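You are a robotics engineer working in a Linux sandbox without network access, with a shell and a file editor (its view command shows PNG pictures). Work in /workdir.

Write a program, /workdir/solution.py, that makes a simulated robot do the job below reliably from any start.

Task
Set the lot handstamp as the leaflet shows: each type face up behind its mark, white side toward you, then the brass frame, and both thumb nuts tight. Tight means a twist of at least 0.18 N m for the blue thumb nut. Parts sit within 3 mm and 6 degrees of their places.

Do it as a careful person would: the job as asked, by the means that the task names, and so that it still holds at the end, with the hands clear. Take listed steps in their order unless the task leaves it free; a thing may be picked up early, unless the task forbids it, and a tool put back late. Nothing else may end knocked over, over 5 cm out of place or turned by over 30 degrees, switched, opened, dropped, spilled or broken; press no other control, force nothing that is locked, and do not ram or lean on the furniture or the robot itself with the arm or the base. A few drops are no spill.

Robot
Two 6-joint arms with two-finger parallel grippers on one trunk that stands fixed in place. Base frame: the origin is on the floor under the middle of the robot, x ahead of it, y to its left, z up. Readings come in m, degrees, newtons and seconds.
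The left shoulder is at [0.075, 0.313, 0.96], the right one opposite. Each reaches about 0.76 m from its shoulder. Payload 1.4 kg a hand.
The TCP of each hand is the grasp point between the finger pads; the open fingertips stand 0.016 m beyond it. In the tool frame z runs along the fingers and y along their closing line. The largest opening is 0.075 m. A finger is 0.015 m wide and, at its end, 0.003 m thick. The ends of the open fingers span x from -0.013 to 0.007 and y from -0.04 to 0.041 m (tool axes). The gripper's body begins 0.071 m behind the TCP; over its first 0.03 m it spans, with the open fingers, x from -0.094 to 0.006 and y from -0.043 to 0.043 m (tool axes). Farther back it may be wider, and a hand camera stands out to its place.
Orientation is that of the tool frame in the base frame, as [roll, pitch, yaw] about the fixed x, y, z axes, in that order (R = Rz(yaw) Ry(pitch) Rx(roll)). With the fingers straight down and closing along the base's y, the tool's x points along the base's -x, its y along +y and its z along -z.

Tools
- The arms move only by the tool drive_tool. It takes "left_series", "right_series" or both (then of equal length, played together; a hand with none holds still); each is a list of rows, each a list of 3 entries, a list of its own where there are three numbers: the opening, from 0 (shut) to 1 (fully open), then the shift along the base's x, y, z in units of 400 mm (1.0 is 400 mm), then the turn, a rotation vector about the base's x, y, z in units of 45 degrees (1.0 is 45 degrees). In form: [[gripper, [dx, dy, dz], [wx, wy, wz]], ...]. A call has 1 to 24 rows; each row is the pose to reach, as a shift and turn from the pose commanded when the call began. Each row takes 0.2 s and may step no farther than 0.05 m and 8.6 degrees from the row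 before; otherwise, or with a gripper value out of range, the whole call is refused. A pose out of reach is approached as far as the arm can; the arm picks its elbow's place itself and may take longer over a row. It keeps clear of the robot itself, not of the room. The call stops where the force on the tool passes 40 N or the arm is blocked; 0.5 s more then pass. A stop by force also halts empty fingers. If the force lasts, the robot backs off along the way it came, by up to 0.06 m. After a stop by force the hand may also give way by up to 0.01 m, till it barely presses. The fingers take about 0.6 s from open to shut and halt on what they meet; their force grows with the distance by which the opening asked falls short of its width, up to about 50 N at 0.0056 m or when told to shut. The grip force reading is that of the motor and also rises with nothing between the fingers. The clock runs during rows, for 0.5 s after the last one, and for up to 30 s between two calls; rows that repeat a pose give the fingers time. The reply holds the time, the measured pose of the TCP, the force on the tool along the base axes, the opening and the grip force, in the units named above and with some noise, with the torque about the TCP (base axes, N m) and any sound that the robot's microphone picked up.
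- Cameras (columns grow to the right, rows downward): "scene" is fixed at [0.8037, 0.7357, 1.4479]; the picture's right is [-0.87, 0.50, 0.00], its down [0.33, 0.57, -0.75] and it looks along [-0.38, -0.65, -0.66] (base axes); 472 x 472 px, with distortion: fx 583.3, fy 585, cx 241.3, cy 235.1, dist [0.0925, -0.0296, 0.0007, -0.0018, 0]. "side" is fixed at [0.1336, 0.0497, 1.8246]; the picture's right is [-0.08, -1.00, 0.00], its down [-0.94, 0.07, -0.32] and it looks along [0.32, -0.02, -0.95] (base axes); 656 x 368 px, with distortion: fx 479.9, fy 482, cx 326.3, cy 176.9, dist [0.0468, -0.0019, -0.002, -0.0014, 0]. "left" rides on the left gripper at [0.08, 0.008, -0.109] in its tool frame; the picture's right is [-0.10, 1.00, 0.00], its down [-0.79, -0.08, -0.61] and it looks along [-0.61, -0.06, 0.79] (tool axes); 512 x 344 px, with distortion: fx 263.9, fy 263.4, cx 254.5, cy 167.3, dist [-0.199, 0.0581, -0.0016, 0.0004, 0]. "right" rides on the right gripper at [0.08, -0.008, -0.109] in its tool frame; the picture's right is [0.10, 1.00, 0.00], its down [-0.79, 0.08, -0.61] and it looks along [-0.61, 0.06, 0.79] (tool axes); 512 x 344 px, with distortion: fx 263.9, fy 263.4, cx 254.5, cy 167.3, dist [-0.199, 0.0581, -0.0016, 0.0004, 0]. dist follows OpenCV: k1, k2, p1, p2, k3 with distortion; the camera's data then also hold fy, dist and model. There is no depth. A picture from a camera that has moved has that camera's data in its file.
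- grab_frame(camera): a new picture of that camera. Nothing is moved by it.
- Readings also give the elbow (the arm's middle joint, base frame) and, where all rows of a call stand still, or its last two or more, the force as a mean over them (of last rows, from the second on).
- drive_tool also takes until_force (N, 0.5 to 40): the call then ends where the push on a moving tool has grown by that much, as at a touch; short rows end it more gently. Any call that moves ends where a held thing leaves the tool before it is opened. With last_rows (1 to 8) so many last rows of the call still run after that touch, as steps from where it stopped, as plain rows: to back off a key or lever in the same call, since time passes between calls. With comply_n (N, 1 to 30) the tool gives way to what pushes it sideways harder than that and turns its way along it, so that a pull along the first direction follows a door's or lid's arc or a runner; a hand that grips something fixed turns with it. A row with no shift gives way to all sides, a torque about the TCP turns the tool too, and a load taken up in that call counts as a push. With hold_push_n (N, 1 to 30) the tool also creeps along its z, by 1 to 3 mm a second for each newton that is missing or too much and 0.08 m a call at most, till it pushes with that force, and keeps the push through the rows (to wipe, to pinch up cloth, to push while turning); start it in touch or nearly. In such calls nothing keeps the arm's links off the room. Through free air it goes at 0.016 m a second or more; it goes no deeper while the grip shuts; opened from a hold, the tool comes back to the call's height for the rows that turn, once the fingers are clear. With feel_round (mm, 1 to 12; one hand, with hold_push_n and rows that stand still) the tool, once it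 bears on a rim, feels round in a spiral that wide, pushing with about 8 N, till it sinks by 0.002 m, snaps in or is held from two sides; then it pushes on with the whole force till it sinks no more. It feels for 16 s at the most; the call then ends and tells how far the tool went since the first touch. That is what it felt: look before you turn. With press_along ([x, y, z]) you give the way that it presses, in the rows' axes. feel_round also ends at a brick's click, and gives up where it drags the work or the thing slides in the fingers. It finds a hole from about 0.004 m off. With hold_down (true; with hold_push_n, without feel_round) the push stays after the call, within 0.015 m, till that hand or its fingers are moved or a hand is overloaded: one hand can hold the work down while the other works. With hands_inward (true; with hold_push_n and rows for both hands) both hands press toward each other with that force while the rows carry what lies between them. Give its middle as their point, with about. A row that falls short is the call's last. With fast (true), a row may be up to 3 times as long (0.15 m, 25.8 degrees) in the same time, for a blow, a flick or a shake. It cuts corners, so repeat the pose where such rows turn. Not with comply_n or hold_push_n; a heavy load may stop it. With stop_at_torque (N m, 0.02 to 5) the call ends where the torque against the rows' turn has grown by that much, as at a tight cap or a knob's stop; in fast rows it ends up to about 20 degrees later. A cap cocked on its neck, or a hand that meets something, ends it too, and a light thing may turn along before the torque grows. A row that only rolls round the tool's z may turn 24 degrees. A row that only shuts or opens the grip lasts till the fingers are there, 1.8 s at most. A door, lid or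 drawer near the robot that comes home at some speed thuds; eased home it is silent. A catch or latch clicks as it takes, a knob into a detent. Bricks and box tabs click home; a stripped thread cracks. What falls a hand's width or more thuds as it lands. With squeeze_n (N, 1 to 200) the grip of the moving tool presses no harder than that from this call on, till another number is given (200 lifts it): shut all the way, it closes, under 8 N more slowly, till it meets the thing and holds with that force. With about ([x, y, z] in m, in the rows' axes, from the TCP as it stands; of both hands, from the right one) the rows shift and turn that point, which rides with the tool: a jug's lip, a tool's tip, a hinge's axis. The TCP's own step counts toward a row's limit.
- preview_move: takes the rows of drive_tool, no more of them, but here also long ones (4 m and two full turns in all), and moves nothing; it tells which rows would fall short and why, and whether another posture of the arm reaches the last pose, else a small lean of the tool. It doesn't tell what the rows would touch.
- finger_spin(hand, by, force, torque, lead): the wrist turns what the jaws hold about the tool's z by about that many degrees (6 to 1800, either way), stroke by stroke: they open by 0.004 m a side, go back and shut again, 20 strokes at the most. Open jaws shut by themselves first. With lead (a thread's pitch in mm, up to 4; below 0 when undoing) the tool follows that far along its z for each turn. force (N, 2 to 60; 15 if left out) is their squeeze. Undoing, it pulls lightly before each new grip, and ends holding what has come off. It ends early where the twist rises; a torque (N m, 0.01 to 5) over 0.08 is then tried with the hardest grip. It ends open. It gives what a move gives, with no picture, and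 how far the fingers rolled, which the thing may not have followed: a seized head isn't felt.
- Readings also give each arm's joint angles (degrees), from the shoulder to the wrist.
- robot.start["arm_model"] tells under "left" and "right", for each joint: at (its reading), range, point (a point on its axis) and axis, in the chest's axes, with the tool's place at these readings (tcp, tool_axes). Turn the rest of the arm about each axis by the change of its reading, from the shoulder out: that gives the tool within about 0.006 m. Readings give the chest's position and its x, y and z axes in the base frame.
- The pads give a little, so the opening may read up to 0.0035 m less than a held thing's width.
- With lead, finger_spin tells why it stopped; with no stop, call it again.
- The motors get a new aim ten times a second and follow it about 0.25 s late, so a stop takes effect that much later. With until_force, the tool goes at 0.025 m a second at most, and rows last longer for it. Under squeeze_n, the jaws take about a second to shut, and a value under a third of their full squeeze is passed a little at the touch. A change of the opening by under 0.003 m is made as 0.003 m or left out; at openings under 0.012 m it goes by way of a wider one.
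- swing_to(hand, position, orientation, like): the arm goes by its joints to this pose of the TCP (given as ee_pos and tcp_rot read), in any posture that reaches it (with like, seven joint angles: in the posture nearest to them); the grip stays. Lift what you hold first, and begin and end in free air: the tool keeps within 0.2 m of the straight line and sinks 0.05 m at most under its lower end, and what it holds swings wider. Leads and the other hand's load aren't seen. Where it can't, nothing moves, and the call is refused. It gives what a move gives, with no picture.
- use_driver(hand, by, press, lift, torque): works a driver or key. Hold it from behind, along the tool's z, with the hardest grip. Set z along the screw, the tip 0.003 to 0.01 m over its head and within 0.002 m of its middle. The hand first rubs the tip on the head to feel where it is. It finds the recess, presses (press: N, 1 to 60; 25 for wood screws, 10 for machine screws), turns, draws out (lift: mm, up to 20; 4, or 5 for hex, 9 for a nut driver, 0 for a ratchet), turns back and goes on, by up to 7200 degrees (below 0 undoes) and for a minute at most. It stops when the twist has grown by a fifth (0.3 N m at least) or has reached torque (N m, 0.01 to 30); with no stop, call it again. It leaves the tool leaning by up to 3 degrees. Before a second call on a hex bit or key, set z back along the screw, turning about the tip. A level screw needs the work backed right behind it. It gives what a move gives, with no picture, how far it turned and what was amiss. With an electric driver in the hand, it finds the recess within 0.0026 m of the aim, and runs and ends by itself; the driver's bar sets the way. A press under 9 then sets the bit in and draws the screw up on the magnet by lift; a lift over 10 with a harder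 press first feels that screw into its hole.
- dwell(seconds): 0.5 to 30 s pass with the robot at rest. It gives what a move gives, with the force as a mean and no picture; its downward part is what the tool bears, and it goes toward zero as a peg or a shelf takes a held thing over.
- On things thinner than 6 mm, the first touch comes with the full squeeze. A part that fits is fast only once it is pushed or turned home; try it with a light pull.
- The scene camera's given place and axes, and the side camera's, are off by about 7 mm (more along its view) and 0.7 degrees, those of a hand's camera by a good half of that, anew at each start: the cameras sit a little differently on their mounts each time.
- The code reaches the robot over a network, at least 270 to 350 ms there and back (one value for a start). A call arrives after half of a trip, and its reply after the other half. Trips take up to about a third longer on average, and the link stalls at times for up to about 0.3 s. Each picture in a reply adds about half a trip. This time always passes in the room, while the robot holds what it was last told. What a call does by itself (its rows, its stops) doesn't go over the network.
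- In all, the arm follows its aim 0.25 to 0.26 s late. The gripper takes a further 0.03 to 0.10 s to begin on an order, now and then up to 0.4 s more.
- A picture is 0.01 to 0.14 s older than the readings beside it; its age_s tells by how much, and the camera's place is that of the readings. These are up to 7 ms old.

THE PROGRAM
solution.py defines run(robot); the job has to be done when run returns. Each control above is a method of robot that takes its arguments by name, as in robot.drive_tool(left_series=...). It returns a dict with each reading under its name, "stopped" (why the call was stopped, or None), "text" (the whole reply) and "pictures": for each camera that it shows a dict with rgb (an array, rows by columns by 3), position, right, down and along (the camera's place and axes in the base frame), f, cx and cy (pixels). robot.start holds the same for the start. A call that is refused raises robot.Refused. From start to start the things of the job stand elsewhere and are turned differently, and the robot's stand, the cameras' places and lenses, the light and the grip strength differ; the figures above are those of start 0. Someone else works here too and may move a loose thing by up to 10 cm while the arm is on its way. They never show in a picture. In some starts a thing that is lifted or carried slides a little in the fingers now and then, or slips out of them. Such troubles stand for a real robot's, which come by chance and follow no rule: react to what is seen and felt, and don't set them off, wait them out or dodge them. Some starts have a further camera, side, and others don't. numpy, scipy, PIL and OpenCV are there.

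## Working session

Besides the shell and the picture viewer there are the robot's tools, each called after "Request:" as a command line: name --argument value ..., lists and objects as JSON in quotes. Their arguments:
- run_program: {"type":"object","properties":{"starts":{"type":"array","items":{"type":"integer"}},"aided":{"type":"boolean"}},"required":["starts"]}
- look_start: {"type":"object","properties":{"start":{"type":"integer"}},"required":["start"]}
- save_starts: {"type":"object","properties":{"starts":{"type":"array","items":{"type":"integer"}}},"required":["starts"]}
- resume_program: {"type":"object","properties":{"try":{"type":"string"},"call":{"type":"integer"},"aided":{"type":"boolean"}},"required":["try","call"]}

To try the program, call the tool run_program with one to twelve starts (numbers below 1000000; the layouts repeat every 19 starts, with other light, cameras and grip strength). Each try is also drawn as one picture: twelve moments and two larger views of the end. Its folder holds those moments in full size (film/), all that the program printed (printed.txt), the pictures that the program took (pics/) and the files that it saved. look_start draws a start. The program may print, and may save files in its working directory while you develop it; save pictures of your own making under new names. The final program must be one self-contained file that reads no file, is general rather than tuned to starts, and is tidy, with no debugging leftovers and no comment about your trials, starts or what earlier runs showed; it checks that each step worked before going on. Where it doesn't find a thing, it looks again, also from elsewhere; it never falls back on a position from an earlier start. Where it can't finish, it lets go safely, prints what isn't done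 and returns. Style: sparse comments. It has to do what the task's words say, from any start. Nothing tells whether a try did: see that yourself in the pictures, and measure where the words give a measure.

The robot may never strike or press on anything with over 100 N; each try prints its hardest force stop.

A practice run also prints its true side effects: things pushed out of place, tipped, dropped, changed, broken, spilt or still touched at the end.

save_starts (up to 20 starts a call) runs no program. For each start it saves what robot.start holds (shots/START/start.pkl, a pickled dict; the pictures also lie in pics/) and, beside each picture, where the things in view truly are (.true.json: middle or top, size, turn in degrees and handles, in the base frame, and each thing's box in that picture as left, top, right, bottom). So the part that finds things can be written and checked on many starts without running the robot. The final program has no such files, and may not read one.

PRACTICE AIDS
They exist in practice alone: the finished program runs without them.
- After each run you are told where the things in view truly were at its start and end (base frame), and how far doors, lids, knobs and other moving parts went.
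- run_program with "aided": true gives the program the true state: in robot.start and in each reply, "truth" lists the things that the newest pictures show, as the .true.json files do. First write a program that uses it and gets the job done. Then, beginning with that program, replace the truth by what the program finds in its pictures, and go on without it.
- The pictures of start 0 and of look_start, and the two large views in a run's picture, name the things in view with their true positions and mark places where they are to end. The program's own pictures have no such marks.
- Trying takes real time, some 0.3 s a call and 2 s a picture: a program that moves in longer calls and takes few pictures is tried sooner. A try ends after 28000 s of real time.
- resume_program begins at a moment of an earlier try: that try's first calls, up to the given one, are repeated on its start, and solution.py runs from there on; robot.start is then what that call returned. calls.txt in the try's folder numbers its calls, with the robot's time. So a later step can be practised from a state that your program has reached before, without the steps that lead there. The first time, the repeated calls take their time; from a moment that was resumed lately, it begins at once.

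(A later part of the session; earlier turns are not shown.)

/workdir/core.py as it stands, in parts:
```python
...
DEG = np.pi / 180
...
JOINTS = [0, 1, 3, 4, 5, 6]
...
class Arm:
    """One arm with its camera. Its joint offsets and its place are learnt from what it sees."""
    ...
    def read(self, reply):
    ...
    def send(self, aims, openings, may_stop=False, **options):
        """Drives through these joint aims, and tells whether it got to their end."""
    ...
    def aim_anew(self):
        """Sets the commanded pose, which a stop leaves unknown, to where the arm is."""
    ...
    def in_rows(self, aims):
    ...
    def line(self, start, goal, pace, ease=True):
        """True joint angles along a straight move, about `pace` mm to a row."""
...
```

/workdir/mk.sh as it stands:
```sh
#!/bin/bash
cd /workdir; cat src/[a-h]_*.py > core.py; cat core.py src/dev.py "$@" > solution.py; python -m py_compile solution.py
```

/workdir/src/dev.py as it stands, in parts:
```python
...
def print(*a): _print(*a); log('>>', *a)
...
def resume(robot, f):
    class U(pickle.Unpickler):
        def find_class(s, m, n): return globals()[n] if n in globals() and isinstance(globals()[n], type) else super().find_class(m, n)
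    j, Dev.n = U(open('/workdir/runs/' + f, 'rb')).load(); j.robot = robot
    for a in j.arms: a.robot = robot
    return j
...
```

```bash
cd /workdir && head -22 runs/042_start125/printed.txt
```

```text
move [27.4, 35, 81, 55, 79.2, -57.4] t785.0 [ 445.5 -106.4  869.5] [27.4, 36.3, 0.0, 80.8, 55.2, 79.2, -57.7] [0.7, 0.1, 0.0] [0.0, 0.0, -0.03] 
move [-10, 35, 81, 55, 79.2, -57.4] t787.3 [ 486.  -379.9  873.2] [-9.8, 36.0, 0.0, 80.4, 55.3, 79.6, -57.9] [1.4, -0.6, -0.7] [-0.02, 0.01, 0.02] 
[-10, 71.5, 26, 72, 79, -57] every row is in reach
[-10, 66, 26, 72, 79, -57] every row is in reach
[-10, 75, 15, 76, 79, -57] every row is in reach
[-10, 70, 29, 78, 79, -57] every row is in reach
[-10, 40, 60, 85, 79, -57] every row is in reach
move [-10, 45, 55, 70, 79, -57] t791.3 [ 528.8 -387.7  921. ] [-9.9, 44.5, 0.0, 55.3, 69.8, 79.3, -57.1] [-3.6, 0.4, -1.2] [0.01, -0.03, 0.01] 
   dwell t793.1 [ 528.8 -387.4  921.3] [-9.9, 44.5, 0.0, 55.3, 69.9, 79.3, -57.1] [-1.4, 0.5, 0.0] [-0.01, -0.03, 0.02] 
move [-10, 45, 55, 78, 79, -57] t795.4 [ 497.1 -381.   920.2] [-9.9, 44.5, 0.0, 55.3, 77.5, 79.1, -57.0] [-1.5, 0.6, -1.0] [0.0, -0.03, 0.02] 
   dwell t797.2 [ 496.5 -381.1  920.5] [-9.9, 44.6, 0.0, 55.2, 77.6, 79.1, -57.0] [-1.0, -0.2, -0.1] [0.02, -0.01, -0.02] 
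move [-10, 45, 55, 85, 79, -57] t799.5 [ 472.  -377.4  921.3] [-10.0, 44.6, 0.0, 55.5, 83.1, 79.0, -57.0] [-3.2, 0.4, -1.1] [-0.04, -0.07, -0.05] 
   dwell t801.3 [ 472.2 -377.2  921.5] [-10.0, 44.6, 0.0, 55.5, 83.1, 79.0, -57.0] [-1.7, 0.4, -0.1] [-0.02, -0.08, -0.01] 
move [-10, 55, 40, 60, 79, -57] t803.5 [ 614.9 -400.1  920.4] [-9.8, 54.4, 0.0, 40.5, 60.5, 78.8, -57.0] [-0.7, 0.7, -0.5] [0.03, 0.01, 0.0] 
   dwell t805.4 [ 615.1 -400.3  920.6] [-9.8, 54.5, 0.0, 40.4, 60.5, 78.8, -57.0] [-2.4, 0.6, -0.3] [0.03, 0.01, 0.01] 
move [-10, 60, 30, 60, 79, -57] t807.6 [ 646.3 -405.9  933.6] [-9.9, 59.4, 0.0, 30.2, 59.8, 78.9, -57.0] [-3.8, 0.9, -1.5] [0.01, -0.07, 0.02] 
   dwell t809.5 [ 645.9 -405.9  935. ] [-9.9, 59.4, 0.0, 29.9, 60.1, 78.9, -57.0] [-2.6, 0.2, -0.2] [0.02, -0.04, 0.0] 
move [-10, 65, 20, 60, 79, -57] t811.7 [ 641.  -405.2  878.3] [-9.9, 65.1, 0.0, 29.9, 60.0, 78.8, -57.0] [-21.0, 3.7, -8.7] [-0.01, -0.04, 0.0] 
   dwell t814.1 [ 635.1 -404.1  862.2] [-9.8, 66.9, 0.0, 29.2, 61.4, 78.9, -57.0] [3.4, 0.5, 0.2] [0.0, 0.03, 0.0] 
move [-10, 60, 40, 60, 79, 0] t817.7 [ 563.6 -354.6  796.6] [-12.5, 61.8, 0.0, 54.3, 52.1, 69.6, -3.0] [2.7, -0.4, -0.4] [-0.02, 0.01, -0.01] 
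   dwell t819.5 [ 563.5 -354.7  796.5] [-12.5, 61.7, 0.0, 54.3, 52.1, 69.6, -3.0] [2.3, -1.1, -0.6] [0.04, 0.04, -0.03] 
move [-10, 65, 30, 60, 79, 0] t821.8 [ 595.  -361.1  815.1] [-12.6, 62.7, 0.0, 48.7, 50.2, 69.4, -2.3] [1.6, -0.8, 0.4] [0.01, 0.05, 0.02] 
```

```bash
cd /workdir && cat > src/x13.py <<'EOF'
def main(robot):
    for side in ('left', 'right'):
        arm = Arm(robot, side)
        def show(n, o): print(side[0], n, o[side + '_joint angles'], o[side + '_contact_force'], (o['stopped'] or '')[:50], 'LEANT' * ('leant' in o['text']))
        def go(q):
            arm.send(arm.in_rows(np.linspace(arm.aim, np.array(q) * DEG, 6)[1:]), 75, may_stop=True); show(q, arm.reply)
        home = arm.aim / DEG
        go([-40, 20, 70, 60, 90, 0]); go([-40, 50, 40, 60, 90, 0])
        for e in (32, 26, 20, 14):
            go([-40, 70 - e // 2, e, 60, 90, 0])
            if abs(arm.reading[2] / DEG - e) > 4: break
        arm.aim_anew(); go([-40, 20, 70, 60, 90, 0])
EOF
./mk.sh src/x13.py
```

```text
(no output)
```

Request:
run_program --starts '[125,111,120]' --aided true

```text
start 125: the program ran to its end; ended at 30 s after 16 calls; force stops 0; side effects: none; picture: runs/043_start125/film.png
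truly, at the start (base frame, m): figure nine type middle [0.483, 0.205, 0.74], turned -90.0 degrees; figure two type middle [0.483, 0.117, 0.74], turned -90.0 degrees; letter l type middle [0.483, 0.073, 0.74], turned -90.0 degrees; figure three type middle [0.545, 0.161, 0.74], turned -90.0 degrees; figure seven type middle [0.545, 0.117, 0.74], turned -90.0 degrees; figure four type middle [0.545, 0.073, 0.74], turned -90.0 degrees; letter t type middle [0.483, -0.361, 0.74], turned -90.0 degrees; letter o type middle [0.483, -0.405, 0.74], turned -90.0 degrees; brass clamp frame middle [0.643, -0.313, 0.738], turned -90.0 degrees; blue thumb nut middle [0.553, -0.295, 0.728], turned -90.0 degrees; blue thumb nut middle [0.564, -0.378, 0.728], turned 149.0 degrees; packing carton front flap middle [0.57, 0.365, 0.87], turned to 6.0 degrees (shut -90.0, open 60.0); packing carton left flap middle [0.63, 0.45, 0.866], turned to 7.0 degrees (shut -90.0, open 60.0); figure one type middle [0.483, -0.317, 0.74], turned -90.0 degrees; packing carton right flap middle [0.63, 0.28, 0.866], turned to 5.0 degrees (shut -90.0, open 60.0); letter f type middle [0.483, -0.273, 0.74], turned -90.0 degrees
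truly, at the end (base frame, m): figure nine type middle [0.483, 0.205, 0.74], turned -90.0 degrees; figure two type middle [0.483, 0.117, 0.74], turned -90.0 degrees; letter l type middle [0.483, 0.073, 0.74], turned -90.0 degrees; figure three type middle [0.545, 0.161, 0.74], turned -90.0 degrees; figure seven type middle [0.545, 0.117, 0.74], turned -90.0 degrees; figure four type middle [0.545, 0.073, 0.74], turned -90.0 degrees; letter t type middle [0.483, -0.361, 0.74], turned -90.0 degrees; letter o type middle [0.483, -0.405, 0.74], turned -90.0 degrees; brass clamp frame middle [0.643, -0.313, 0.738], turned -90.0 degrees; blue thumb nut middle [0.553, -0.295, 0.728], turned -90.0 degrees; blue thumb nut middle [0.564, -0.378, 0.728], turned 149.0 degrees; packing carton left flap middle [0.63, 0.45, 0.866], turned to 7.0 degrees (shut -90.0, open 60.0); packing carton front flap middle [0.57, 0.365, 0.87], turned to 6.0 degrees (shut -90.0, open 60.0); dispatch card middle [0.53, 0.6, 0.71], turned -87.0 degrees; rubber stamp middle [0.505, 0.745, 0.747], turned -90.0 degrees; packing carton back flap middle [0.689, 0.365, 0.87], turned to 4.0 degrees (shut -90.0, open 60.0)
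truly, parts that move: packing carton front flap turns from -90 (shut) to 60 (open) degrees: 6 at the start, 6 to 6 on the way, 6 at the end; packing carton left flap turns from -90 (shut) to 60 (open) degrees: 7 at the start, 7 to 7 on the way, 7 at the end; packing carton right flap turns from -90 (shut) to 60 (open) degrees: 5 at the start, 5 to 5 on the way, 5 at the end; print key slides from 0 (shut) to 2 (open) mm: -0 at the start, -0 to -0 on the way, -0 at the end; printer power switch slides from 0 (shut) to 12 (open) mm: 0 at the start, 0 to 0 on the way, 0 at the end; packing carton back flap turns from -90 (shut) to 60 (open) degrees: 4 at the start, 4 to 4 on the way, 4 at the end
l [-40, 20, 70, 60, 90, 0] [-39.6, 19.3, 0.0, 70.8, 60.7, 90.3, -0.3] [-0.6, 0.7, 0.1]  
l [-40, 50, 40, 60, 90, 0] [-39.8, 48.8, 0.0, 41.5, 59.4, 90.3, -0.3] [-2.6, -1.9, -1.0]  
l [-40, 54, 32, 60, 90, 0] [-39.7, 54.0, 0.0, 31.1, 60.6, 90.2, -0.1] [-3.4, -2.5, -1.8]  
l [-40, 57, 26, 60, 90, 0] [-39.8, 57.1, 0.0, 24.9, 60.9, 90.1, -0.1] [-2.0, -2.1, -0.8]  
l [-40, 60, 20, 60, 90, 0] [-39.9, 59.5, 0.0, 20.1, 59.9, 90.0, -0.1] [-1.7, -2.0, -1.1]  
l [-40, 63, 14, 60, 90, 0] [-39.9, 61.3, 0.0, 16.3, 59.3, 90.0, -0.1] [-0.2, -0.7, 0.1]  
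l [-40, 20, 70, 60, 90, 0] [-39.8, 20.6, 0.0, 70.2, 59.8, 90.2, 0.0] [-0.7, 0.5, 0.1]  
r [-40, 20, 70, 60, 90, 0] [-40.3, 19.3, 0.0, 70.6, 60.6, 89.7, -0.3] [-0.7, -0.1, -0.3]  
r [-40, 50, 40, 60, 90, 0] [-40.1, 48.9, 0.0, 41.1, 59.3, 89.8, -0.1] [-2.8, 2.8, -1.5]  
r [-40, 54, 32, 60, 90, 0] [-40.1, 53.6, 0.0, 31.8, 59.9, 89.7, 0.0] [-2.4, 2.1, -1.5]  
r [-40, 57, 26, 60, 90, 0] [-40.1, 56.0, 0.0, 27.5, 59.3, 89.7, 0.0] [-2.1, 2.3, -0.5]  
r [-40, 60, 20, 60, 90, 0] [-40.0, 60.0, 0.0, 19.5, 60.2, 89.6, 0.0] [-0.6, 1.4, -0.2]  
r [-40, 63, 14, 60, 90, 0] [-40.0, 60.3, 0.0, 20.3, 56.9, 89.7, 0.0] [0.9, -1.3, -0.2]  
r [-40, 20, 70, 60, 90, 0] [-40.3, 21.1, 0.0, 69.0, 61.3, 89.8, -0.3] [0.7, -1.0, 1.4]

start 111: the program ran to its end; ended at 30 s after 16 calls; force stops 0; side effects: none; picture: runs/043_start111/film.png
truly, at the start (base frame, m): figure nine type middle [0.483, 0.405, 0.74], turned -90.0 degrees; figure two type middle [0.483, 0.317, 0.74], turned -90.0 degrees; letter l type middle [0.483, 0.257, 0.741], turned 107.0 degrees; figure three type middle [0.545, 0.361, 0.74], turned -90.0 degrees; figure seven type middle [0.545, 0.317, 0.74], turned -90.0 degrees; figure four type middle [0.545, 0.273, 0.74], turned -90.0 degrees; letter t type middle [0.483, -0.161, 0.74], turned -90.0 degrees; letter o type middle [0.483, -0.205, 0.74], turned -90.0 degrees; brass clamp frame middle [0.643, -0.113, 0.738], turned -90.0 degrees; blue thumb nut middle [0.553, -0.095, 0.728], turned -90.0 degrees; blue thumb nut middle [0.545, -0.173, 0.728], turned 131.0 degrees; packing carton front flap middle [0.57, 0.565, 0.87], turned to 6.0 degrees (shut -90.0, open 60.0); letter e type middle [0.483, 0.361, 0.74], turned -90.0 degrees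; packing carton left flap middle [0.63, 0.65, 0.866], turned to 7.0 degrees (shut -90.0, open 60.0); packing carton right flap middle [0.63, 0.481, 0.866], turned to 5.0 degrees (shut -90.0, open 60.0); figure five type middle [0.545, 0.405, 0.74], turned -90.0 degrees
truly, at the end (base frame, m): figure nine type middle [0.483, 0.405, 0.74], turned -90.0 degrees; figure two type middle [0.483, 0.317, 0.74], turned -90.0 degrees; letter l type middle [0.483, 0.257, 0.741], turned 107.0 degrees; figure three type middle [0.545, 0.361, 0.74], turned -90.0 degrees; figure seven type middle [0.545, 0.317, 0.74], turned -90.0 degrees; figure four type middle [0.545, 0.273, 0.74], turned -90.0 degrees; letter t type middle [0.483, -0.161, 0.74], turned -90.0 degrees; letter o type middle [0.483, -0.205, 0.74], turned -90.0 degrees; brass clamp frame middle [0.643, -0.113, 0.738], turned -90.0 degrees; blue thumb nut middle [0.553, -0.095, 0.728], turned -90.0 degrees; blue thumb nut middle [0.545, -0.173, 0.728], turned 131.0 degrees; packing carton front flap middle [0.57, 0.565, 0.87], turned to 6.0 degrees (shut -90.0, open 60.0); packing carton left flap middle [0.63, 0.65, 0.866], turned to 7.0 degrees (shut -90.0, open 60.0); packing carton right flap middle [0.63, 0.481, 0.866], turned to 5.0 degrees (shut -90.0, open 60.0); packing carton back flap middle [0.689, 0.565, 0.87], turned to 4.0 degrees (shut -90.0, open 60.0); packing carton middle [0.63, 0.565, 0.773], turned -90.0 degrees
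truly, parts that move: packing carton front flap turns from -90 (shut) to 60 (open) degrees: 6 at the start, 6 to 6 on the way, 6 at the end; packing carton left flap turns from -90 (shut) to 60 (open) degrees: 7 at the start, 7 to 7 on the way, 7 at the end; packing carton right flap turns from -90 (shut) to 60 (open) degrees: 5 at the start, 5 to 5 on the way, 5 at the end; packing carton back flap turns from -90 (shut) to 60 (open) degrees: 4 at the start, 4 to 4 on the way, 4 at the end
l [-40, 20, 70, 60, 90, 0] [-40.2, 20.9, 0.0, 70.4, 60.8, 90.4, -0.3] [-0.7, -1.1, -1.5]  
l [-40, 50, 40, 60, 90, 0] [-40.2, 49.1, 0.0, 40.8, 60.9, 90.2, -0.4] [-2.9, -1.4, -1.0]  
l [-40, 54, 32, 60, 90, 0] [-40.2, 54.0, 0.0, 31.1, 60.8, 90.1, -0.4] [-3.1, -0.9, -0.9]  
l [-40, 57, 26, 60, 90, 0] [-40.2, 57.2, 0.0, 24.9, 61.0, 90.2, -0.3] [-2.2, -1.8, -1.0]  
l [-40, 60, 20, 60, 90, 0] [-40.2, 61.3, 0.0, 16.6, 61.7, 90.2, -0.3] [-0.1, -0.1, -0.5]  
l [-40, 63, 14, 60, 90, 0] [-40.1, 62.1, 0.0, 14.7, 60.3, 90.1, -0.1] [-0.3, 0.0, -0.3]  
l [-40, 20, 70, 60, 90, 0] [-39.8, 20.5, 0.0, 69.7, 59.0, 90.2, 0.5] [1.4, 2.2, 0.3]  
r [-40, 20, 70, 60, 90, 0] [-39.7, 20.7, 0.0, 70.7, 60.5, 90.2, -0.4] [0.0, 0.8, -0.4]  
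r [-40, 50, 40, 60, 90, 0] [-40.0, 48.6, 0.0, 42.4, 58.2, 90.2, -0.3] [-1.7, 2.0, -1.9]  
r [-40, 54, 32, 60, 90, 0] [-40.0, 52.6, 0.0, 34.1, 59.1, 89.9, -0.2] [-1.6, 2.3, -1.6]  
r [-40, 57, 26, 60, 90, 0] [-40.0, 56.2, 0.0, 26.6, 59.6, 89.9, -0.2] [-2.1, 1.4, -1.1]  
r [-40, 60, 20, 60, 90, 0] [-39.9, 57.8, 0.0, 23.3, 58.3, 89.9, -0.1] [-3.4, 1.6, -1.2]  
r [-40, 63, 14, 60, 90, 0] [-39.9, 60.7, 0.0, 19.6, 58.6, 89.9, -0.1] [-1.6, 2.0, -0.7]  
r [-40, 20, 70, 60, 90, 0] [-39.9, 20.4, 0.0, 69.8, 61.0, 90.0, -0.2] [1.2, -0.7, 1.9]

start 120: the program ran to its end; ended at 30 s after 16 calls; force stops 0; side effects: none; picture: runs/043_start120/film.png
truly, at the start (base frame, m): figure nine type middle [0.383, 0.205, 0.74], turned -90.0 degrees; figure two type middle [0.383, 0.117, 0.74], turned -90.0 degrees; letter l type middle [0.383, 0.073, 0.74], turned -90.0 degrees; figure three type middle [0.445, 0.161, 0.74], turned -90.0 degrees; figure seven type middle [0.445, 0.117, 0.74], turned -90.0 degrees; figure four type middle [0.445, 0.073, 0.74], turned -90.0 degrees; letter t type middle [0.383, -0.361, 0.74], turned -90.0 degrees; letter o type middle [0.383, -0.405, 0.74], turned -90.0 degrees; brass clamp frame middle [0.543, -0.313, 0.738], turned -90.0 degrees; blue thumb nut middle [0.453, -0.295, 0.728], turned -90.0 degrees; blue thumb nut middle [0.453, -0.365, 0.728], turned -90.0 degrees; packing carton front flap middle [0.47, 0.365, 0.87], turned to 6.0 degrees (shut -90.0, open 60.0); packing carton left flap middle [0.53, 0.45, 0.866], turned to 7.0 degrees (shut -90.0, open 60.0); letter f type middle [0.383, -0.273, 0.74], turned -90.0 degrees; figure one type middle [0.383, -0.317, 0.74], turned -90.0 degrees; packing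 carton back flap middle [0.589, 0.365, 0.87], turned to 4.0 degrees (shut -90.0, open 60.0)
truly, at the end (base frame, m): figure nine type middle [0.383, 0.205, 0.74], turned -90.0 degrees; figure two type middle [0.383, 0.117, 0.74], turned -90.0 degrees; letter l type middle [0.383, 0.073, 0.74], turned -90.0 degrees; figure three type middle [0.445, 0.161, 0.74], turned -90.0 degrees; figure seven type middle [0.445, 0.117, 0.74], turned -90.0 degrees; figure four type middle [0.445, 0.073, 0.74], turned -90.0 degrees; letter t type middle [0.383, -0.361, 0.74], turned -90.0 degrees; letter o type middle [0.383, -0.405, 0.74], turned -90.0 degrees; brass clamp frame middle [0.543, -0.313, 0.738], turned -90.0 degrees; blue thumb nut middle [0.453, -0.295, 0.728], turned -90.0 degrees; blue thumb nut middle [0.453, -0.365, 0.728], turned -90.0 degrees; packing carton left flap middle [0.53, 0.45, 0.866], turned to 7.0 degrees (shut -90.0, open 60.0); packing carton front flap middle [0.47, 0.365, 0.87], turned to 6.0 degrees (shut -90.0, open 60.0); dispatch card middle [0.43, 0.6, 0.71], turned -87.0 degrees; packing carton back flap middle [0.589, 0.365, 0.87], turned to 4.0 degrees (shut -90.0, open 60.0); rubber stamp middle [0.405, 0.745, 0.747], turned -90.0 degrees
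truly, parts that move: packing carton front flap turns from -90 (shut) to 60 (open) degrees: 6 at the start, 6 to 6 on the way, 6 at the end; packing carton left flap turns from -90 (shut) to 60 (open) degrees: 7 at the start, 7 to 7 on the way, 7 at the end; packing carton back flap turns from -90 (shut) to 60 (open) degrees: 4 at the start, 4 to 4 on the way, 4 at the end; printer power switch slides from 0 (shut) to 12 (open) mm: 0 at the start, 0 to 0 on the way, 0 at the end; printer lid turns from 0 (shut) to 105 (open) degrees: -0 at the start, -0 to -0 on the way, -0 at the end
l [-40, 20, 70, 60, 90, 0] [-39.9, 20.9, 0.0, 70.3, 60.7, 90.2, -0.6] [-1.1, -0.9, -1.4]  
l [-40, 50, 40, 60, 90, 0] [-39.8, 49.5, 0.0, 40.3, 60.2, 90.1, -0.2] [-2.7, -3.0, -2.3]  
l [-40, 54, 32, 60, 90, 0] [-39.9, 53.6, 0.0, 32.1, 60.0, 90.1, -0.1] [-2.3, -1.7, -1.3]  
l [-40, 57, 26, 60, 90, 0] [-40.0, 55.8, 0.0, 27.8, 59.3, 90.1, -0.1] [-1.9, -1.6, -0.9]  
l [-40, 60, 20, 60, 90, 0] [-40.0, 58.1, 0.0, 23.1, 58.8, 90.1, -0.2] [-1.2, -1.5, -1.2]  
l [-40, 63, 14, 60, 90, 0] [-40.0, 59.3, 0.0, 21.5, 56.7, 90.1, -0.2] [0.4, 0.7, 0.4]  
l [-40, 20, 70, 60, 90, 0] [-39.8, 19.7, 0.0, 71.1, 58.6, 90.2, 0.2] [1.2, 0.1, 1.2]  
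r [-40, 20, 70, 60, 90, 0] [-39.8, 19.6, 0.0, 70.0, 61.0, 90.3, 0.3] [-1.9, 0.5, -0.4]  
r [-40, 50, 40, 60, 90, 0] [-40.3, 48.4, 0.0, 42.3, 60.3, 90.1, -0.1] [-2.2, 0.8, 0.1]  
r [-40, 54, 32, 60, 90, 0] [-40.1, 51.8, 0.0, 35.7, 59.0, 90.2, -0.2] [-2.9, 3.8, -1.4]  
r [-40, 57, 26, 60, 90, 0] [-40.0, 55.2, 0.0, 28.7, 59.0, 90.2, -0.2] [-0.1, 0.0, 0.7]  
r [-40, 60, 20, 60, 90, 0] [-40.1, 59.9, 0.0, 18.7, 61.1, 90.2, -0.3] [0.2, -0.2, 0.6]  
r [-40, 63, 14, 60, 90, 0] [-40.1, 61.3, 0.0, 15.7, 58.0, 90.2, -0.3] [-0.7, 0.6, -0.7]  
r [-40, 20, 70, 60, 90, 0] [-40.0, 19.9, 0.0, 70.0, 59.2, 90.1, 0.2] [1.9, -0.9, 0.3]
```

```bash
cd /workdir && cat > src/x13.py <<'EOF'
def main(robot):
    job = resume(robot, '039_start125/c220.ck'); arm = job.arms[1]; arm.held = None; side = 'right'
    arm.read(robot.start); arm.aim_anew(); arm.asked = 0
    def show(n, o): print(n, 't%.0f' % o['clock'], o[side + '_joint angles'], o[side + '_contact_force'], (o['stopped'] or '')[:50], 'LEANT' * ('leant' in o['text']))
    def go(q, quiet=False):
        arm.send(arm.in_rows(np.linspace(arm.aim, np.array(q) * DEG, 6)[1:]), 0, may_stop=True)
        if not quiet: show(q, arm.reply)
    go([27.4, 35, 81, 55, 79.2, -57.4], 1)
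    for b, y, r, wait in ((-40, 90, 0, 0), (-10, 79, -57, 0), (-10, 90, 0, 0), (-40, 79, -57, 0), (-10, 79, -57, 4)):
        go([b, 20, 90, 60, y, r], 1)
        for _ in range(wait): robot.dwell(seconds=30)
        go([b, 50, 40, 60, y, r], 1)
        for e in (30, 20):
            go([b, 75 - e // 2, e, 60, y, r])
            show('    dwell', arm.read(robot.dwell(seconds=2)))
        arm.aim_anew(); go([b, 20, 90, 60, y, r], 1)
EOF
./mk.sh src/x13.py
```

```text
(no output)
```

Request:
resume_program --try "039_start125" --call 364 --aided true

```text
start 125: the program ran to its end; ended at 998 s after 46 calls; force stops 0; side effects: ls type two is still touched; picture: runs/044_start125/film.png
truly, at the start (base frame, m): figure nine type middle [0.483, 0.205, 0.74], turned -90.0 degrees; figure two type middle [0.483, 0.117, 0.74], turned -90.0 degrees; letter l type middle [0.483, 0.073, 0.74], turned -90.0 degrees; figure three type middle [0.545, 0.161, 0.74], turned -90.0 degrees; figure seven type middle [0.545, 0.117, 0.74], turned -90.0 degrees; figure four type middle [0.545, 0.073, 0.74], turned -90.0 degrees; letter t type middle [0.483, -0.361, 0.74], turned -90.0 degrees; letter o type middle [0.483, -0.405, 0.74], turned -90.0 degrees; brass clamp frame middle [0.643, -0.313, 0.738], turned -90.0 degrees; blue thumb nut middle [0.553, -0.295, 0.728], turned -90.0 degrees; blue thumb nut middle [0.564, -0.378, 0.728], turned 149.0 degrees; packing carton front flap middle [0.57, 0.365, 0.87], turned to 6.0 degrees (shut -90.0, open 60.0); packing carton left flap middle [0.63, 0.45, 0.866], turned to 7.0 degrees (shut -90.0, open 60.0); figure one type middle [0.483, -0.317, 0.74], turned -90.0 degrees; packing carton right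 flap middle [0.63, 0.28, 0.866], turned to 5.0 degrees (shut -90.0, open 60.0); letter f type middle [0.483, -0.273, 0.74], turned -90.0 degrees
truly, at the end (base frame, m): figure nine type middle [0.415, -0.102, 0.728], turned -90.0 degrees; figure two type middle [0.471, -0.375, 0.956], turned -128.0 degrees; letter l type middle [0.529, -0.15, 0.756], turned -90.0 degrees; figure three type middle [0.545, 0.161, 0.74], turned -90.0 degrees; figure seven type middle [0.529, -0.095, 0.756], turned -90.0 degrees; figure four type middle [0.528, -0.109, 0.756], turned -90.0 degrees; letter t type middle [0.528, -0.123, 0.756], turned -90.0 degrees; letter o type middle [0.528, -0.137, 0.756], turned -90.0 degrees; brass clamp frame middle [0.643, -0.313, 0.738], turned -90.0 degrees; blue thumb nut middle [0.553, -0.295, 0.728], turned -90.0 degrees; blue thumb nut middle [0.564, -0.378, 0.728], turned 149.0 degrees; figure one type middle [0.483, -0.317, 0.74], turned -90.0 degrees; letter f type middle [0.483, -0.273, 0.74], turned -90.0 degrees; handstamp block middle [0.529, -0.101, 0.744], turned -90.0 degrees; packing carton front flap middle [0.57, 0.365, 0.87], turned to 6.0 degrees (shut -90.0, open 60.0); stamp board middle [0.594, -0.1, 0.722], turned -90.0 degrees
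truly, parts that move: packing carton front flap turns from -90 (shut) to 60 (open) degrees: 6 at the start, 6 to 6 on the way, 6 at the end; packing carton left flap turns from -90 (shut) to 60 (open) degrees: 7 at the start, 7 to 7 on the way, 7 at the end; packing carton right flap turns from -90 (shut) to 60 (open) degrees: 5 at the start, 5 to 5 on the way, 5 at the end
[-40, 60, 30, 60, 90, 0] t794 [-39.8, 59.5, 0.0, 30.1, 59.7, 89.7, 0.2] [-2.3, 2.5, -0.2]  
    dwell t796 [-39.8, 59.5, 0.0, 29.9, 59.8, 89.7, 0.2] [-1.4, 1.9, -1.1]  
[-40, 65, 20, 60, 90, 0] t798 [-39.8, 63.7, 0.0, 22.1, 58.8, 89.7, 0.1] [-2.1, 1.8, -0.8]  
    dwell t801 [-39.8, 63.7, 0.0, 21.4, 59.0, 89.7, 0.1] [-1.2, 1.6, -0.7]  
[-10, 60, 30, 60, 79, -57] t812 [-10.0, 58.9, 0.0, 32.2, 58.9, 79.0, -56.9] [-4.1, 0.8, -1.2]  
    dwell t815 [-10.1, 59.0, 0.0, 30.9, 59.2, 79.0, -56.9] [-1.7, 1.1, -1.2]  
[-10, 65, 20, 60, 79, -57] t817 [-10.0, 66.0, 0.0, 27.0, 60.6, 78.9, -56.9] [-17.4, 3.0, -7.3]  
    dwell t820 [-10.0, 68.7, 0.0, 26.5, 62.7, 79.1, -56.9] [3.1, -0.8, 0.1]  
[-10, 60, 30, 60, 90, 0] t831 [-9.9, 58.2, 0.0, 33.3, 57.5, 89.7, 0.1] [-3.7, 1.5, -0.8]  
    dwell t834 [-9.9, 58.2, 0.0, 33.3, 57.9, 89.7, 0.1] [-2.0, 0.3, 0.6]  
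[-10, 65, 20, 60, 90, 0] t836 [-10.0, 62.4, 0.0, 26.2, 57.6, 89.8, 0.1] [-8.6, 1.2, -3.2]  
    dwell t837 [-10.0, 65.9, 0.0, 31.3, 60.4, 89.9, 0.1] [1.3, -1.2, -0.9] stopped (right hand): the arm was blocked; the com 
[-40, 60, 30, 60, 79, -57] t846 [-39.8, 59.0, 0.0, 31.7, 58.7, 78.9, -56.8] [-2.4, 2.5, -2.2]  
    dwell t849 [-39.8, 59.0, 0.0, 31.7, 58.8, 78.9, -56.8] [-2.0, 2.2, -1.0]  
[-40, 65, 20, 60, 79, -57] t851 [-39.8, 66.0, 0.0, 18.5, 61.2, 78.8, -56.9] [-2.0, 0.4, -0.6]  
    dwell t854 [-39.8, 66.0, 0.0, 18.3, 61.2, 78.8, -56.9] [-1.1, 1.1, -0.6]  
[-10, 60, 30, 60, 79, -57] t987 [-10.0, 59.2, 0.0, 31.6, 58.9, 78.8, -56.8] [-4.5, 0.6, -0.8]  
    dwell t990 [-9.9, 59.2, 0.0, 31.1, 59.2, 78.9, -56.8] [-2.3, 0.7, -1.4]  
[-10, 65, 20, 60, 79, -57] t991 [-9.9, 63.3, 0.0, 26.5, 58.2, 78.8, -56.9] [-5.0, 0.8, -1.8]  
    dwell t994 [-9.9, 63.6, 0.0, 29.9, 58.5, 78.8, -56.8] [-14.2, 2.8, -4.6]
```

```bash
cd /workdir && head -4 runs/044_start125/printed.txt
```

```text
[-40, 60, 30, 60, 90, 0] t794 [-39.8, 59.5, 0.0, 30.1, 59.7, 89.7, 0.2] [-2.3, 2.5, -0.2]  
    dwell t796 [-39.8, 59.5, 0.0, 29.9, 59.8, 89.7, 0.2] [-1.4, 1.9, -1.1]  
[-40, 65, 20, 60, 90, 0] t798 [-39.8, 63.7, 0.0, 22.1, 58.8, 89.7, 0.1] [-2.1, 1.8, -0.8]  
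    dwell t801 [-39.8, 63.7, 0.0, 21.4, 59.0, 89.7, 0.1] [-1.2, 1.6, -0.7]  
```

```bash
cd /workdir && cat > src/x13.py <<'EOF'
def main(robot):
    side = 'right'; arm = Arm(robot, side)
    def show(n, o): print(n, o[side + '_joint angles'], o[side + '_contact_force'], (o['stopped'] or '')[:50], 'LEANT' * ('leant' in o['text']))
    def go(q, quiet=False):
        arm.send(arm.in_rows(np.linspace(arm.aim, np.array(q) * DEG, 6)[1:]), 75, may_stop=True)
        if not quiet: show(q, arm.read(robot.dwell(seconds=2)))
    for b, s in ((-25, 65), (-10, 65), (0, 65), (-10, 45), (20, 35)):
        go([b, 20, 70, 60, 90, 0], 1); go([b, s - 10, 40, 60, 90, 0], 1); go([b, s - 5, 30, 60, 90, 0], 1)
        go([b, s, 20, 60, 90, 0])
        arm.aim_anew(); go([b, 20, 70, 60, 90, 0], 1)
EOF
./mk.sh src/x13.py
```

```text
(no output)
```

Request:
run_program --starts '[125,111]' --aided true

```text
start 125: the program ran to its end; ended at 69 s after 35 calls; force stops 0; side effects: none; picture: runs/045_start125/film.png
truly, at the start (base frame, m): figure nine type middle [0.483, 0.205, 0.74], turned -90.0 degrees; figure two type middle [0.483, 0.117, 0.74], turned -90.0 degrees; letter l type middle [0.483, 0.073, 0.74], turned -90.0 degrees; figure three type middle [0.545, 0.161, 0.74], turned -90.0 degrees; figure seven type middle [0.545, 0.117, 0.74], turned -90.0 degrees; figure four type middle [0.545, 0.073, 0.74], turned -90.0 degrees; letter t type middle [0.483, -0.361, 0.74], turned -90.0 degrees; letter o type middle [0.483, -0.405, 0.74], turned -90.0 degrees; brass clamp frame middle [0.643, -0.313, 0.738], turned -90.0 degrees; blue thumb nut middle [0.553, -0.295, 0.728], turned -90.0 degrees; blue thumb nut middle [0.564, -0.378, 0.728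], turned 149.0 degrees; packing carton front flap middle [0.57, 0.365, 0.87], turned to 6.0 degrees (shut -90.0, open 60.0); packing carton left flap middle [0.63, 0.45, 0.866], turned to 7.0 degrees (shut -90.0, open 60.0); figure one type middle [0.483, -0.317, 0.74], turned -90.0 degrees; packing carton right flap middle [0.63, 0.28, 0.866], turned to 5.0 degrees (shut -90.0, open 60.0); letter f type middle [0.483, -0.273, 0.74], turned -90.0 degrees
truly, at the end (base frame, m): figure nine type middle [0.483, 0.205, 0.74], turned -90.0 degrees; figure two type middle [0.483, 0.117, 0.74], turned -90.0 degrees; letter l type middle [0.483, 0.073, 0.74], turned -90.0 degrees; figure three type middle [0.545, 0.161, 0.74], turned -90.0 degrees; figure seven type middle [0.545, 0.117, 0.74], turned -90.0 degrees; figure four type middle [0.545, 0.073, 0.74], turned -90.0 degrees; letter t type middle [0.483, -0.361, 0.74], turned -90.0 degrees; letter o type middle [0.483, -0.405, 0.74], turned -90.0 degrees; brass clamp frame middle [0.643, -0.313, 0.738], turned -90.0 degrees; blue thumb nut middle [0.553, -0.295, 0.728], turned -90.0 degrees; blue thumb nut middle [0.564, -0.378, 0.728], turned 149.0 degrees; packing carton front flap middle [0.57, 0.365, 0.87], turned to 6.0 degrees (shut -90.0, open 60.0); handstamp block middle [0.528, -0.1, 0.744], turned -90.0 degrees; stamp leaflet middle [0.66, 0.018, 0.867], turned -90.0 degrees; letter f type middle [0.483, -0.273, 0.74], turned -90.0 degrees; figure one type middle [0.483, -0.317, 0.74], turned -90.0 degrees
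truly, parts that move: packing carton front flap turns from -90 (shut) to 60 (open) degrees: 6 at the start, 6 to 6 on the way, 6 at the end; packing carton left flap turns from -90 (shut) to 60 (open) degrees: 7 at the start, 7 to 7 on the way, 7 at the end; packing carton right flap turns from -90 (shut) to 60 (open) degrees: 5 at the start, 5 to 5 on the way, 5 at the end
[-25, 65, 20, 60, 90, 0] [-25.1, 65.0, 0.0, 27.8, 59.9, 89.7, -0.1] [-15.3, 7.4, -4.9]  
[-10, 65, 20, 60, 90, 0] [-10.1, 63.0, 0.0, 31.5, 58.3, 89.9, 0.1] [-20.0, 3.5, -5.3]  
[0, 65, 20, 60, 90, 0] [-0.2, 65.6, 0.0, 30.1, 60.0, 90.0, 0.0] [3.6, 0.0, -0.5]  
[-10, 45, 20, 60, 90, 0] [-10.0, 43.4, 0.0, 24.5, 58.2, 89.8, 0.0] [-0.9, 0.7, 0.0]  
[20, 35, 20, 60, 90, 0] [19.9, 35.3, 0.0, 20.4, 60.4, 90.0, 0.1] [-2.6, -0.4, -1.7]

start 111: the program ran to its end; ended at 67 s after 35 calls; force stops 0; side effects: none; picture: runs/045_start111/film.png
truly, at the start (base frame, m): figure nine type middle [0.483, 0.405, 0.74], turned -90.0 degrees; figure two type middle [0.483, 0.317, 0.74], turned -90.0 degrees; letter l type middle [0.483, 0.257, 0.741], turned 107.0 degrees; figure three type middle [0.545, 0.361, 0.74], turned -90.0 degrees; figure seven type middle [0.545, 0.317, 0.74], turned -90.0 degrees; figure four type middle [0.545, 0.273, 0.74], turned -90.0 degrees; letter t type middle [0.483, -0.161, 0.74], turned -90.0 degrees; letter o type middle [0.483, -0.205, 0.74], turned -90.0 degrees; brass clamp frame middle [0.643, -0.113, 0.738], turned -90.0 degrees; blue thumb nut middle [0.553, -0.095, 0.728], turned -90.0 degrees; blue thumb nut middle [0.545, -0.173, 0.728], turned 131.0 degrees; packing carton front flap middle [0.57, 0.565, 0.87], turned to 6.0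 degrees (shut -90.0, open 60.0); letter e type middle [0.483, 0.361, 0.74], turned -90.0 degrees; packing carton left flap middle [0.63, 0.65, 0.866], turned to 7.0 degrees (shut -90.0, open 60.0); packing carton right flap middle [0.63, 0.481, 0.866], turned to 5.0 degrees (shut -90.0, open 60.0); figure five type middle [0.545, 0.405, 0.74], turned -90.0 degrees
truly, at the end (base frame, m): figure nine type middle [0.483, 0.405, 0.74], turned -90.0 degrees; figure two type middle [0.483, 0.317, 0.74], turned -90.0 degrees; letter l type middle [0.483, 0.257, 0.741], turned 107.0 degrees; figure three type middle [0.545, 0.361, 0.74], turned -90.0 degrees; figure seven type middle [0.545, 0.317, 0.74], turned -90.0 degrees; figure four type middle [0.545, 0.273, 0.74], turned -90.0 degrees; letter t type middle [0.483, -0.161, 0.74], turned -90.0 degrees; letter o type middle [0.483, -0.205, 0.74], turned -90.0 degrees; brass clamp frame middle [0.643, -0.113, 0.738], turned -90.0 degrees; blue thumb nut middle [0.553, -0.095, 0.728], turned -90.0 degrees; blue thumb nut middle [0.545, -0.173, 0.728], turned 131.0 degrees; figure one type middle [0.483, -0.117, 0.74], turned -90.0 degrees; packing carton front flap middle [0.57, 0.565, 0.87], turned to 6.0 degrees (shut -90.0, open 60.0); letter f type middle [0.483, -0.073, 0.74], turned -90.0 degrees; letter e type middle [0.483, 0.361, 0.74], turned -90.0 degrees; packing carton left flap middle [0.63, 0.65, 0.866], turned to 7.0 degrees (shut -90.0, open 60.0)
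truly, parts that move: packing carton front flap turns from -90 (shut) to 60 (open) degrees: 6 at the start, 6 to 6 on the way, 6 at the end; packing carton left flap turns from -90 (shut) to 60 (open) degrees: 7 at the start, 7 to 7 on the way, 7 at the end; packing carton right flap turns from -90 (shut) to 60 (open) degrees: 5 at the start, 5 to 5 on the way, 5 at the end; sheet end turns from -120 (shut) to 120 (open) degrees: 0 at the start, 0 to 0 on the way, 0 at the end
[-25, 65, 20, 60, 90, 0] [-25.0, 64.0, 0.0, 25.5, 59.6, 90.0, -0.1] [-11.0, 4.5, -2.9]  
[-10, 65, 20, 60, 90, 0] [-10.1, 65.2, 0.0, 24.7, 59.5, 89.9, 0.1] [-1.4, -0.4, -1.0]  
[0, 65, 20, 60, 90, 0] [0.0, 65.7, 0.0, 26.3, 60.6, 90.0, 0.2] [-13.7, -0.6, -5.5]  
[-10, 45, 20, 60, 90, 0] [-9.9, 43.4, 0.0, 23.3, 58.6, 89.9, 0.0] [-1.8, 0.2, -0.8]  
[20, 35, 20, 60, 90, 0] [19.9, 35.1, 0.0, 19.3, 60.2, 90.0, 0.1] [-0.2, 0.3, 0.0]
```

```bash
cd /workdir && cat > src/x13.py <<'EOF'
def main(robot):
    for side in ('left', 'right'):
        arm = Arm(robot, side); home = arm.aim / DEG
        def go(q): return arm.send(arm.in_rows(np.linspace(arm.aim, np.array(q) * DEG, 6)[1:]), 30, may_stop=True)
        def dev(q): return '%s F%.0f' % ((arm.reading / DEG - q)[1:4], norm(arm.reply[side + '_contact_force']))
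        for b in (30, 45):
            go([b, 25, 90, 60, 90, 0]); line = []
            for e in (38, 33, 28, 24, 20):
                q = np.array([b, 83 - e / 2, e, 93 - e / 2, 90, 0])
                go(q); a = dev(q); arm.read(robot.dwell(seconds=4)); line.append('e%d %s > %s' % (e, a, dev(q)))
                if abs(arm.reading[2] / DEG - e) > 4.5: break
            print(side, b, ' | '.join(line))
            arm.aim_anew(); go([b, 25, 90, 60, 90, 0])
        go(home)
EOF
./mk.sh src/x13.py
```

```text
(no output)
```

Request:
run_program --starts '[125,111]' --aided true

```text
start 125: the program ran to its end; ended at 154 s after 53 calls; force stops 0; side effects: none; picture: runs/046_start125/film.png
truly, at the start (base frame, m): figure nine type middle [0.483, 0.205, 0.74], turned -90.0 degrees; figure two type middle [0.483, 0.117, 0.74], turned -90.0 degrees; letter l type middle [0.483, 0.073, 0.74], turned -90.0 degrees; figure three type middle [0.545, 0.161, 0.74], turned -90.0 degrees; figure seven type middle [0.545, 0.117, 0.74], turned -90.0 degrees; figure four type middle [0.545, 0.073, 0.74], turned -90.0 degrees; letter t type middle [0.483, -0.361, 0.74], turned -90.0 degrees; letter o type middle [0.483, -0.405, 0.74], turned -90.0 degrees; brass clamp frame middle [0.643, -0.313, 0.738], turned -90.0 degrees; blue thumb nut middle [0.553, -0.295, 0.728], turned -90.0 degrees; blue thumb nut middle [0.564, -0.378, 0.728], turned 149.0 degrees; packing carton front flap middle [0.57, 0.365, 0.87], turned to 6.0 degrees (shut -90.0, open 60.0); packing carton left flap middle [0.63, 0.45, 0.866], turned to 7.0 degrees (shut -90.0, open 60.0); figure one type middle [0.483, -0.317, 0.74], turned -90.0 degrees; packing carton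 right flap middle [0.63, 0.28, 0.866], turned to 5.0 degrees (shut -90.0, open 60.0); letter f type middle [0.483, -0.273, 0.74], turned -90.0 degrees
truly, at the end (base frame, m): figure nine type middle [0.483, 0.205, 0.74], turned -90.0 degrees; figure two type middle [0.483, 0.117, 0.74], turned -90.0 degrees; letter l type middle [0.483, 0.073, 0.74], turned -90.0 degrees; figure three type middle [0.545, 0.161, 0.74], turned -90.0 degrees; figure seven type middle [0.545, 0.117, 0.74], turned -90.0 degrees; figure four type middle [0.545, 0.073, 0.74], turned -90.0 degrees; letter t type middle [0.483, -0.361, 0.74], turned -90.0 degrees; letter o type middle [0.483, -0.405, 0.74], turned -90.0 degrees; brass clamp frame middle [0.643, -0.313, 0.738], turned -90.0 degrees; blue thumb nut middle [0.553, -0.295, 0.728], turned -90.0 degrees; blue thumb nut middle [0.564, -0.378, 0.728], turned 149.0 degrees; packing carton front flap middle [0.57, 0.365, 0.87], turned to 6.0 degrees (shut -90.0, open 60.0); packing carton left flap middle [0.63, 0.45, 0.866], turned to 7.0 degrees (shut -90.0, open 60.0); figure one type middle [0.483, -0.317, 0.74], turned -90.0 degrees; packing carton right flap middle [0.63, 0.28, 0.866], turned to 5.0 degrees (shut -90.0, open 60.0); letter f type middle [0.483, -0.273, 0.74], turned -90.0 degrees
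truly, parts that move: packing carton front flap turns from -90 (shut) to 60 (open) degrees: 6 at the start, 6 to 6 on the way, 6 at the end; packing carton left flap turns from -90 (shut) to 60 (open) degrees: 7 at the start, 7 to 7 on the way, 7 at the end; packing carton right flap turns from -90 (shut) to 60 (open) degrees: 5 at the start, 5 to 5 on the way, 5 at the end
left 30 e38 [-1.6  2.  -1.1] F4 > [-1.2  1.3 -0.6] F4 | e33 [-0.9  0.8 -0.3] F3 > [-1.   1.  -0.5] F2 | e28 [-1.3  1.5 -0.8] F3 > [-1.1  1.2 -0.7] F2 | e24 [-1.6  2.1 -1.2] F2 > [-1.4  1.8 -1. ] F2 | e20 [-2.   2.8 -1.4] F3 > [-1.6  2.1 -1. ] F2
left 45 e38 [-1.9  2.6 -1.5] F4 > [-1.8  2.2 -1.3] F2 | e33 [-1.5  2.1 -1.1] F3 > [-1.6  2.3 -1.3] F2 | e28 [-1.6  2.3 -1.4] F3 > [-1.5  2.1 -1.3] F2 | e24 [-2.9  4.6 -2.5] F3 > [-2.7  4.2 -2.3] F2 | e20 [-2.3  3.7 -2.1] F2 > [-2.1  3.2 -1.8] F2
right 30 e38 [-1.8  1.6 -1.5] F4 > [-1.1  1.1 -0.7] F3 | e33 [-0.7  0.6 -0.6] F3 > [-0.8  0.8 -0.8] F2 | e28 [-1.5  2.  -5.3] F5 > [-1.5  1.9 -5.3] F3 | e24 [ -1.1   7.5 -10.6] F13 > [  0.2   8.7 -11.9] F4
right 45 e38 [-1.7  2.5 -2.4] F4 > [-1.7  2.4 -1.6] F3 | e33 [-1.4  1.9 -1.3] F3 > [-1.5  2.1 -1.4] F3 | e28 [-1.1  0.7 -4.3] F4 > [-0.7 -0.  -4.7] F3 | e24 [-1.7  4.6 -8.6] F7 > [-1.5  4.1 -8.3] F8 | e20 [  1.   10.6 -13.1] F1 > [  0.7  11.2 -13.3] F3

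start 111: the program ran to its end; ended at 167 s after 56 calls; force stops 0; side effects: none; picture: runs/046_start111/film.png
truly, at the start (base frame, m): figure nine type middle [0.483, 0.405, 0.74], turned -90.0 degrees; figure two type middle [0.483, 0.317, 0.74], turned -90.0 degrees; letter l type middle [0.483, 0.257, 0.741], turned 107.0 degrees; figure three type middle [0.545, 0.361, 0.74], turned -90.0 degrees; figure seven type middle [0.545, 0.317, 0.74], turned -90.0 degrees; figure four type middle [0.545, 0.273, 0.74], turned -90.0 degrees; letter t type middle [0.483, -0.161, 0.74], turned -90.0 degrees; letter o type middle [0.483, -0.205, 0.74], turned -90.0 degrees; brass clamp frame middle [0.643, -0.113, 0.738], turned -90.0 degrees; blue thumb nut middle [0.553, -0.095, 0.728], turned -90.0 degrees; blue thumb nut middle [0.545, -0.173, 0.728], turned 131.0 degrees; packing carton front flap middle [0.57, 0.565, 0.87], turned to 6.0 degrees (shut -90.0, open 60.0); letter e type middle [0.483, 0.361, 0.74], turned -90.0 degrees; packing carton left flap middle [0.63, 0.65, 0.866], turned to 7.0 degrees (shut -90.0, open 60.0); packing carton right flap middle [0.63, 0.481, 0.866], turned to 5.0 degrees (shut -90.0, open 60.0); figure five type middle [0.545, 0.405, 0.74], turned -90.0 degrees
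truly, at the end (base frame, m): figure nine type middle [0.483, 0.405, 0.74], turned -90.0 degrees; figure two type middle [0.483, 0.317, 0.74], turned -90.0 degrees; letter l type middle [0.483, 0.257, 0.741], turned 107.0 degrees; figure three type middle [0.545, 0.361, 0.74], turned -90.0 degrees; figure seven type middle [0.545, 0.317, 0.74], turned -90.0 degrees; figure four type middle [0.545, 0.273, 0.74], turned -90.0 degrees; letter t type middle [0.483, -0.161, 0.74], turned -90.0 degrees; letter o type middle [0.483, -0.205, 0.74], turned -90.0 degrees; brass clamp frame middle [0.643, -0.113, 0.738], turned -90.0 degrees; blue thumb nut middle [0.553, -0.095, 0.728], turned -90.0 degrees; blue thumb nut middle [0.545, -0.173, 0.728], turned 131.0 degrees; packing carton front flap middle [0.57, 0.565, 0.87], turned to 6.0 degrees (shut -90.0, open 60.0); letter e type middle [0.483, 0.361, 0.74], turned -90.0 degrees; packing carton left flap middle [0.63, 0.65, 0.866], turned to 7.0 degrees (shut -90.0, open 60.0); packing carton right flap middle [0.63, 0.481, 0.866], turned to 5.0 degrees (shut -90.0, open 60.0); figure five type middle [0.545, 0.405, 0.74], turned -90.0 degrees
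truly, parts that move: packing carton front flap turns from -90 (shut) to 60 (open) degrees: 6 at the start, 6 to 6 on the way, 6 at the end; packing carton left flap turns from -90 (shut) to 60 (open) degrees: 7 at the start, 7 to 7 on the way, 7 at the end; packing carton right flap turns from -90 (shut) to 60 (open) degrees: 5 at the start, 5 to 5 on the way, 5 at the end
left 30 e38 [-0.9 -1.   0.5] F2 > [-0.9 -0.5  0.2] F1 | e33 [-0.9  0.8 -0.3] F3 > [-0.8  0.6 -0.2] F3 | e28 [-0.3 -0.6  0.3] F1 > [-0.4 -0.4  0.2] F0 | e24 [-0.8  0.3 -0.1] F2 > [-0.7  0.1  0.1] F2 | e20 [ 0.6 -1.7  1.2] F1 > [ 0.3 -0.8  0.8] F0
left 45 e38 [-1.5  1.3 -0.1] F5 > [-1.3  0.1 -0. ] F1 | e33 [-1.2  1.5 -0.7] F2 > [-1.3  1.8 -1. ] F2 | e28 [-1.6  2.  -1. ] F2 > [-1.5  1.9 -1. ] F2 | e24 [-2.   3.  -1.6] F1 > [-1.7  2.4 -1.3] F1 | e20 [-1.3  1.7 -0.7] F1 > [-1.2  1.5 -0.6] F1
right 30 e38 [-1.   1.6 -1.2] F3 > [-0.8  1.  -0.9] F3 | e33 [-1.7  2.4 -1.7] F3 > [-1.6  2.2 -1.6] F3 | e28 [-0.7  0.1 -0.3] F2 > [-0.9  0.6 -0.6] F2 | e24 [-0.6  0.2 -4.4] F2 > [-0.6  0.1 -4.5] F2 | e20 [-0.5  3.  -7. ] F7 > [-0.6  3.2 -7.1] F7
right 45 e38 [-1.   1.8 -1.1] F5 > [-0.7  0.5 -0.7] F2 | e33 [-1.4  1.8 -1.3] F3 > [-1.3  1.4 -1.1] F3 | e28 [-1.9  2.8 -1.8] F4 > [-2.   2.9 -1.9] F3 | e24 [-2.1  3.5 -2.2] F3 > [-2.3  3.8 -2.4] F2 | e20 [-3.1  5.  -3.4] F2 > [-3.4  5.5 -3.7] F2
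```

```bash
cd /workdir && cat > src/x13.py <<'EOF'
def main(robot):
    side = 'right'
    arm = Arm(robot, side); home = arm.aim / DEG
    def go(q, n=6): return arm.send(arm.in_rows(np.linspace(arm.aim, np.array(q) * DEG, n)[1:]), 30, may_stop=True)
    def dev(q): return '%s F%s M%s' % ((np.array(arm.reply[side + '_joint angles'])[JOINTS] - q), arm.reply[side + '_contact_force'], arm.reply[side + '_wrist_torque'])
    for b, s, w, r in ((30, 83, 93, 0), (30, 83, 93, 100), (30, 83, 73, 0), (30, 65, 93, 0), (-45, 83, 93, 0)):
        go([b, 25, 90, 60, 90, r]); print(b, s, w, r)
        for e in (33, 28, 24):
            q = np.array([b, s - e / 2, e, w - e / 2, 90, r])
            go(q); print('  ', e, dev(q))
        arm.read(robot.dwell(seconds=2)); print('    ', dev(q))
        if r == 0 and s == 83 and w == 93: robot.grab_frame(camera='scene'); robot.grab_frame(camera='side')
        arm.aim_anew(); go([b, 25, 90, 60, 90, 0])
    go(home)
EOF
./mk.sh src/x13.py
```

```text
(no output)
```

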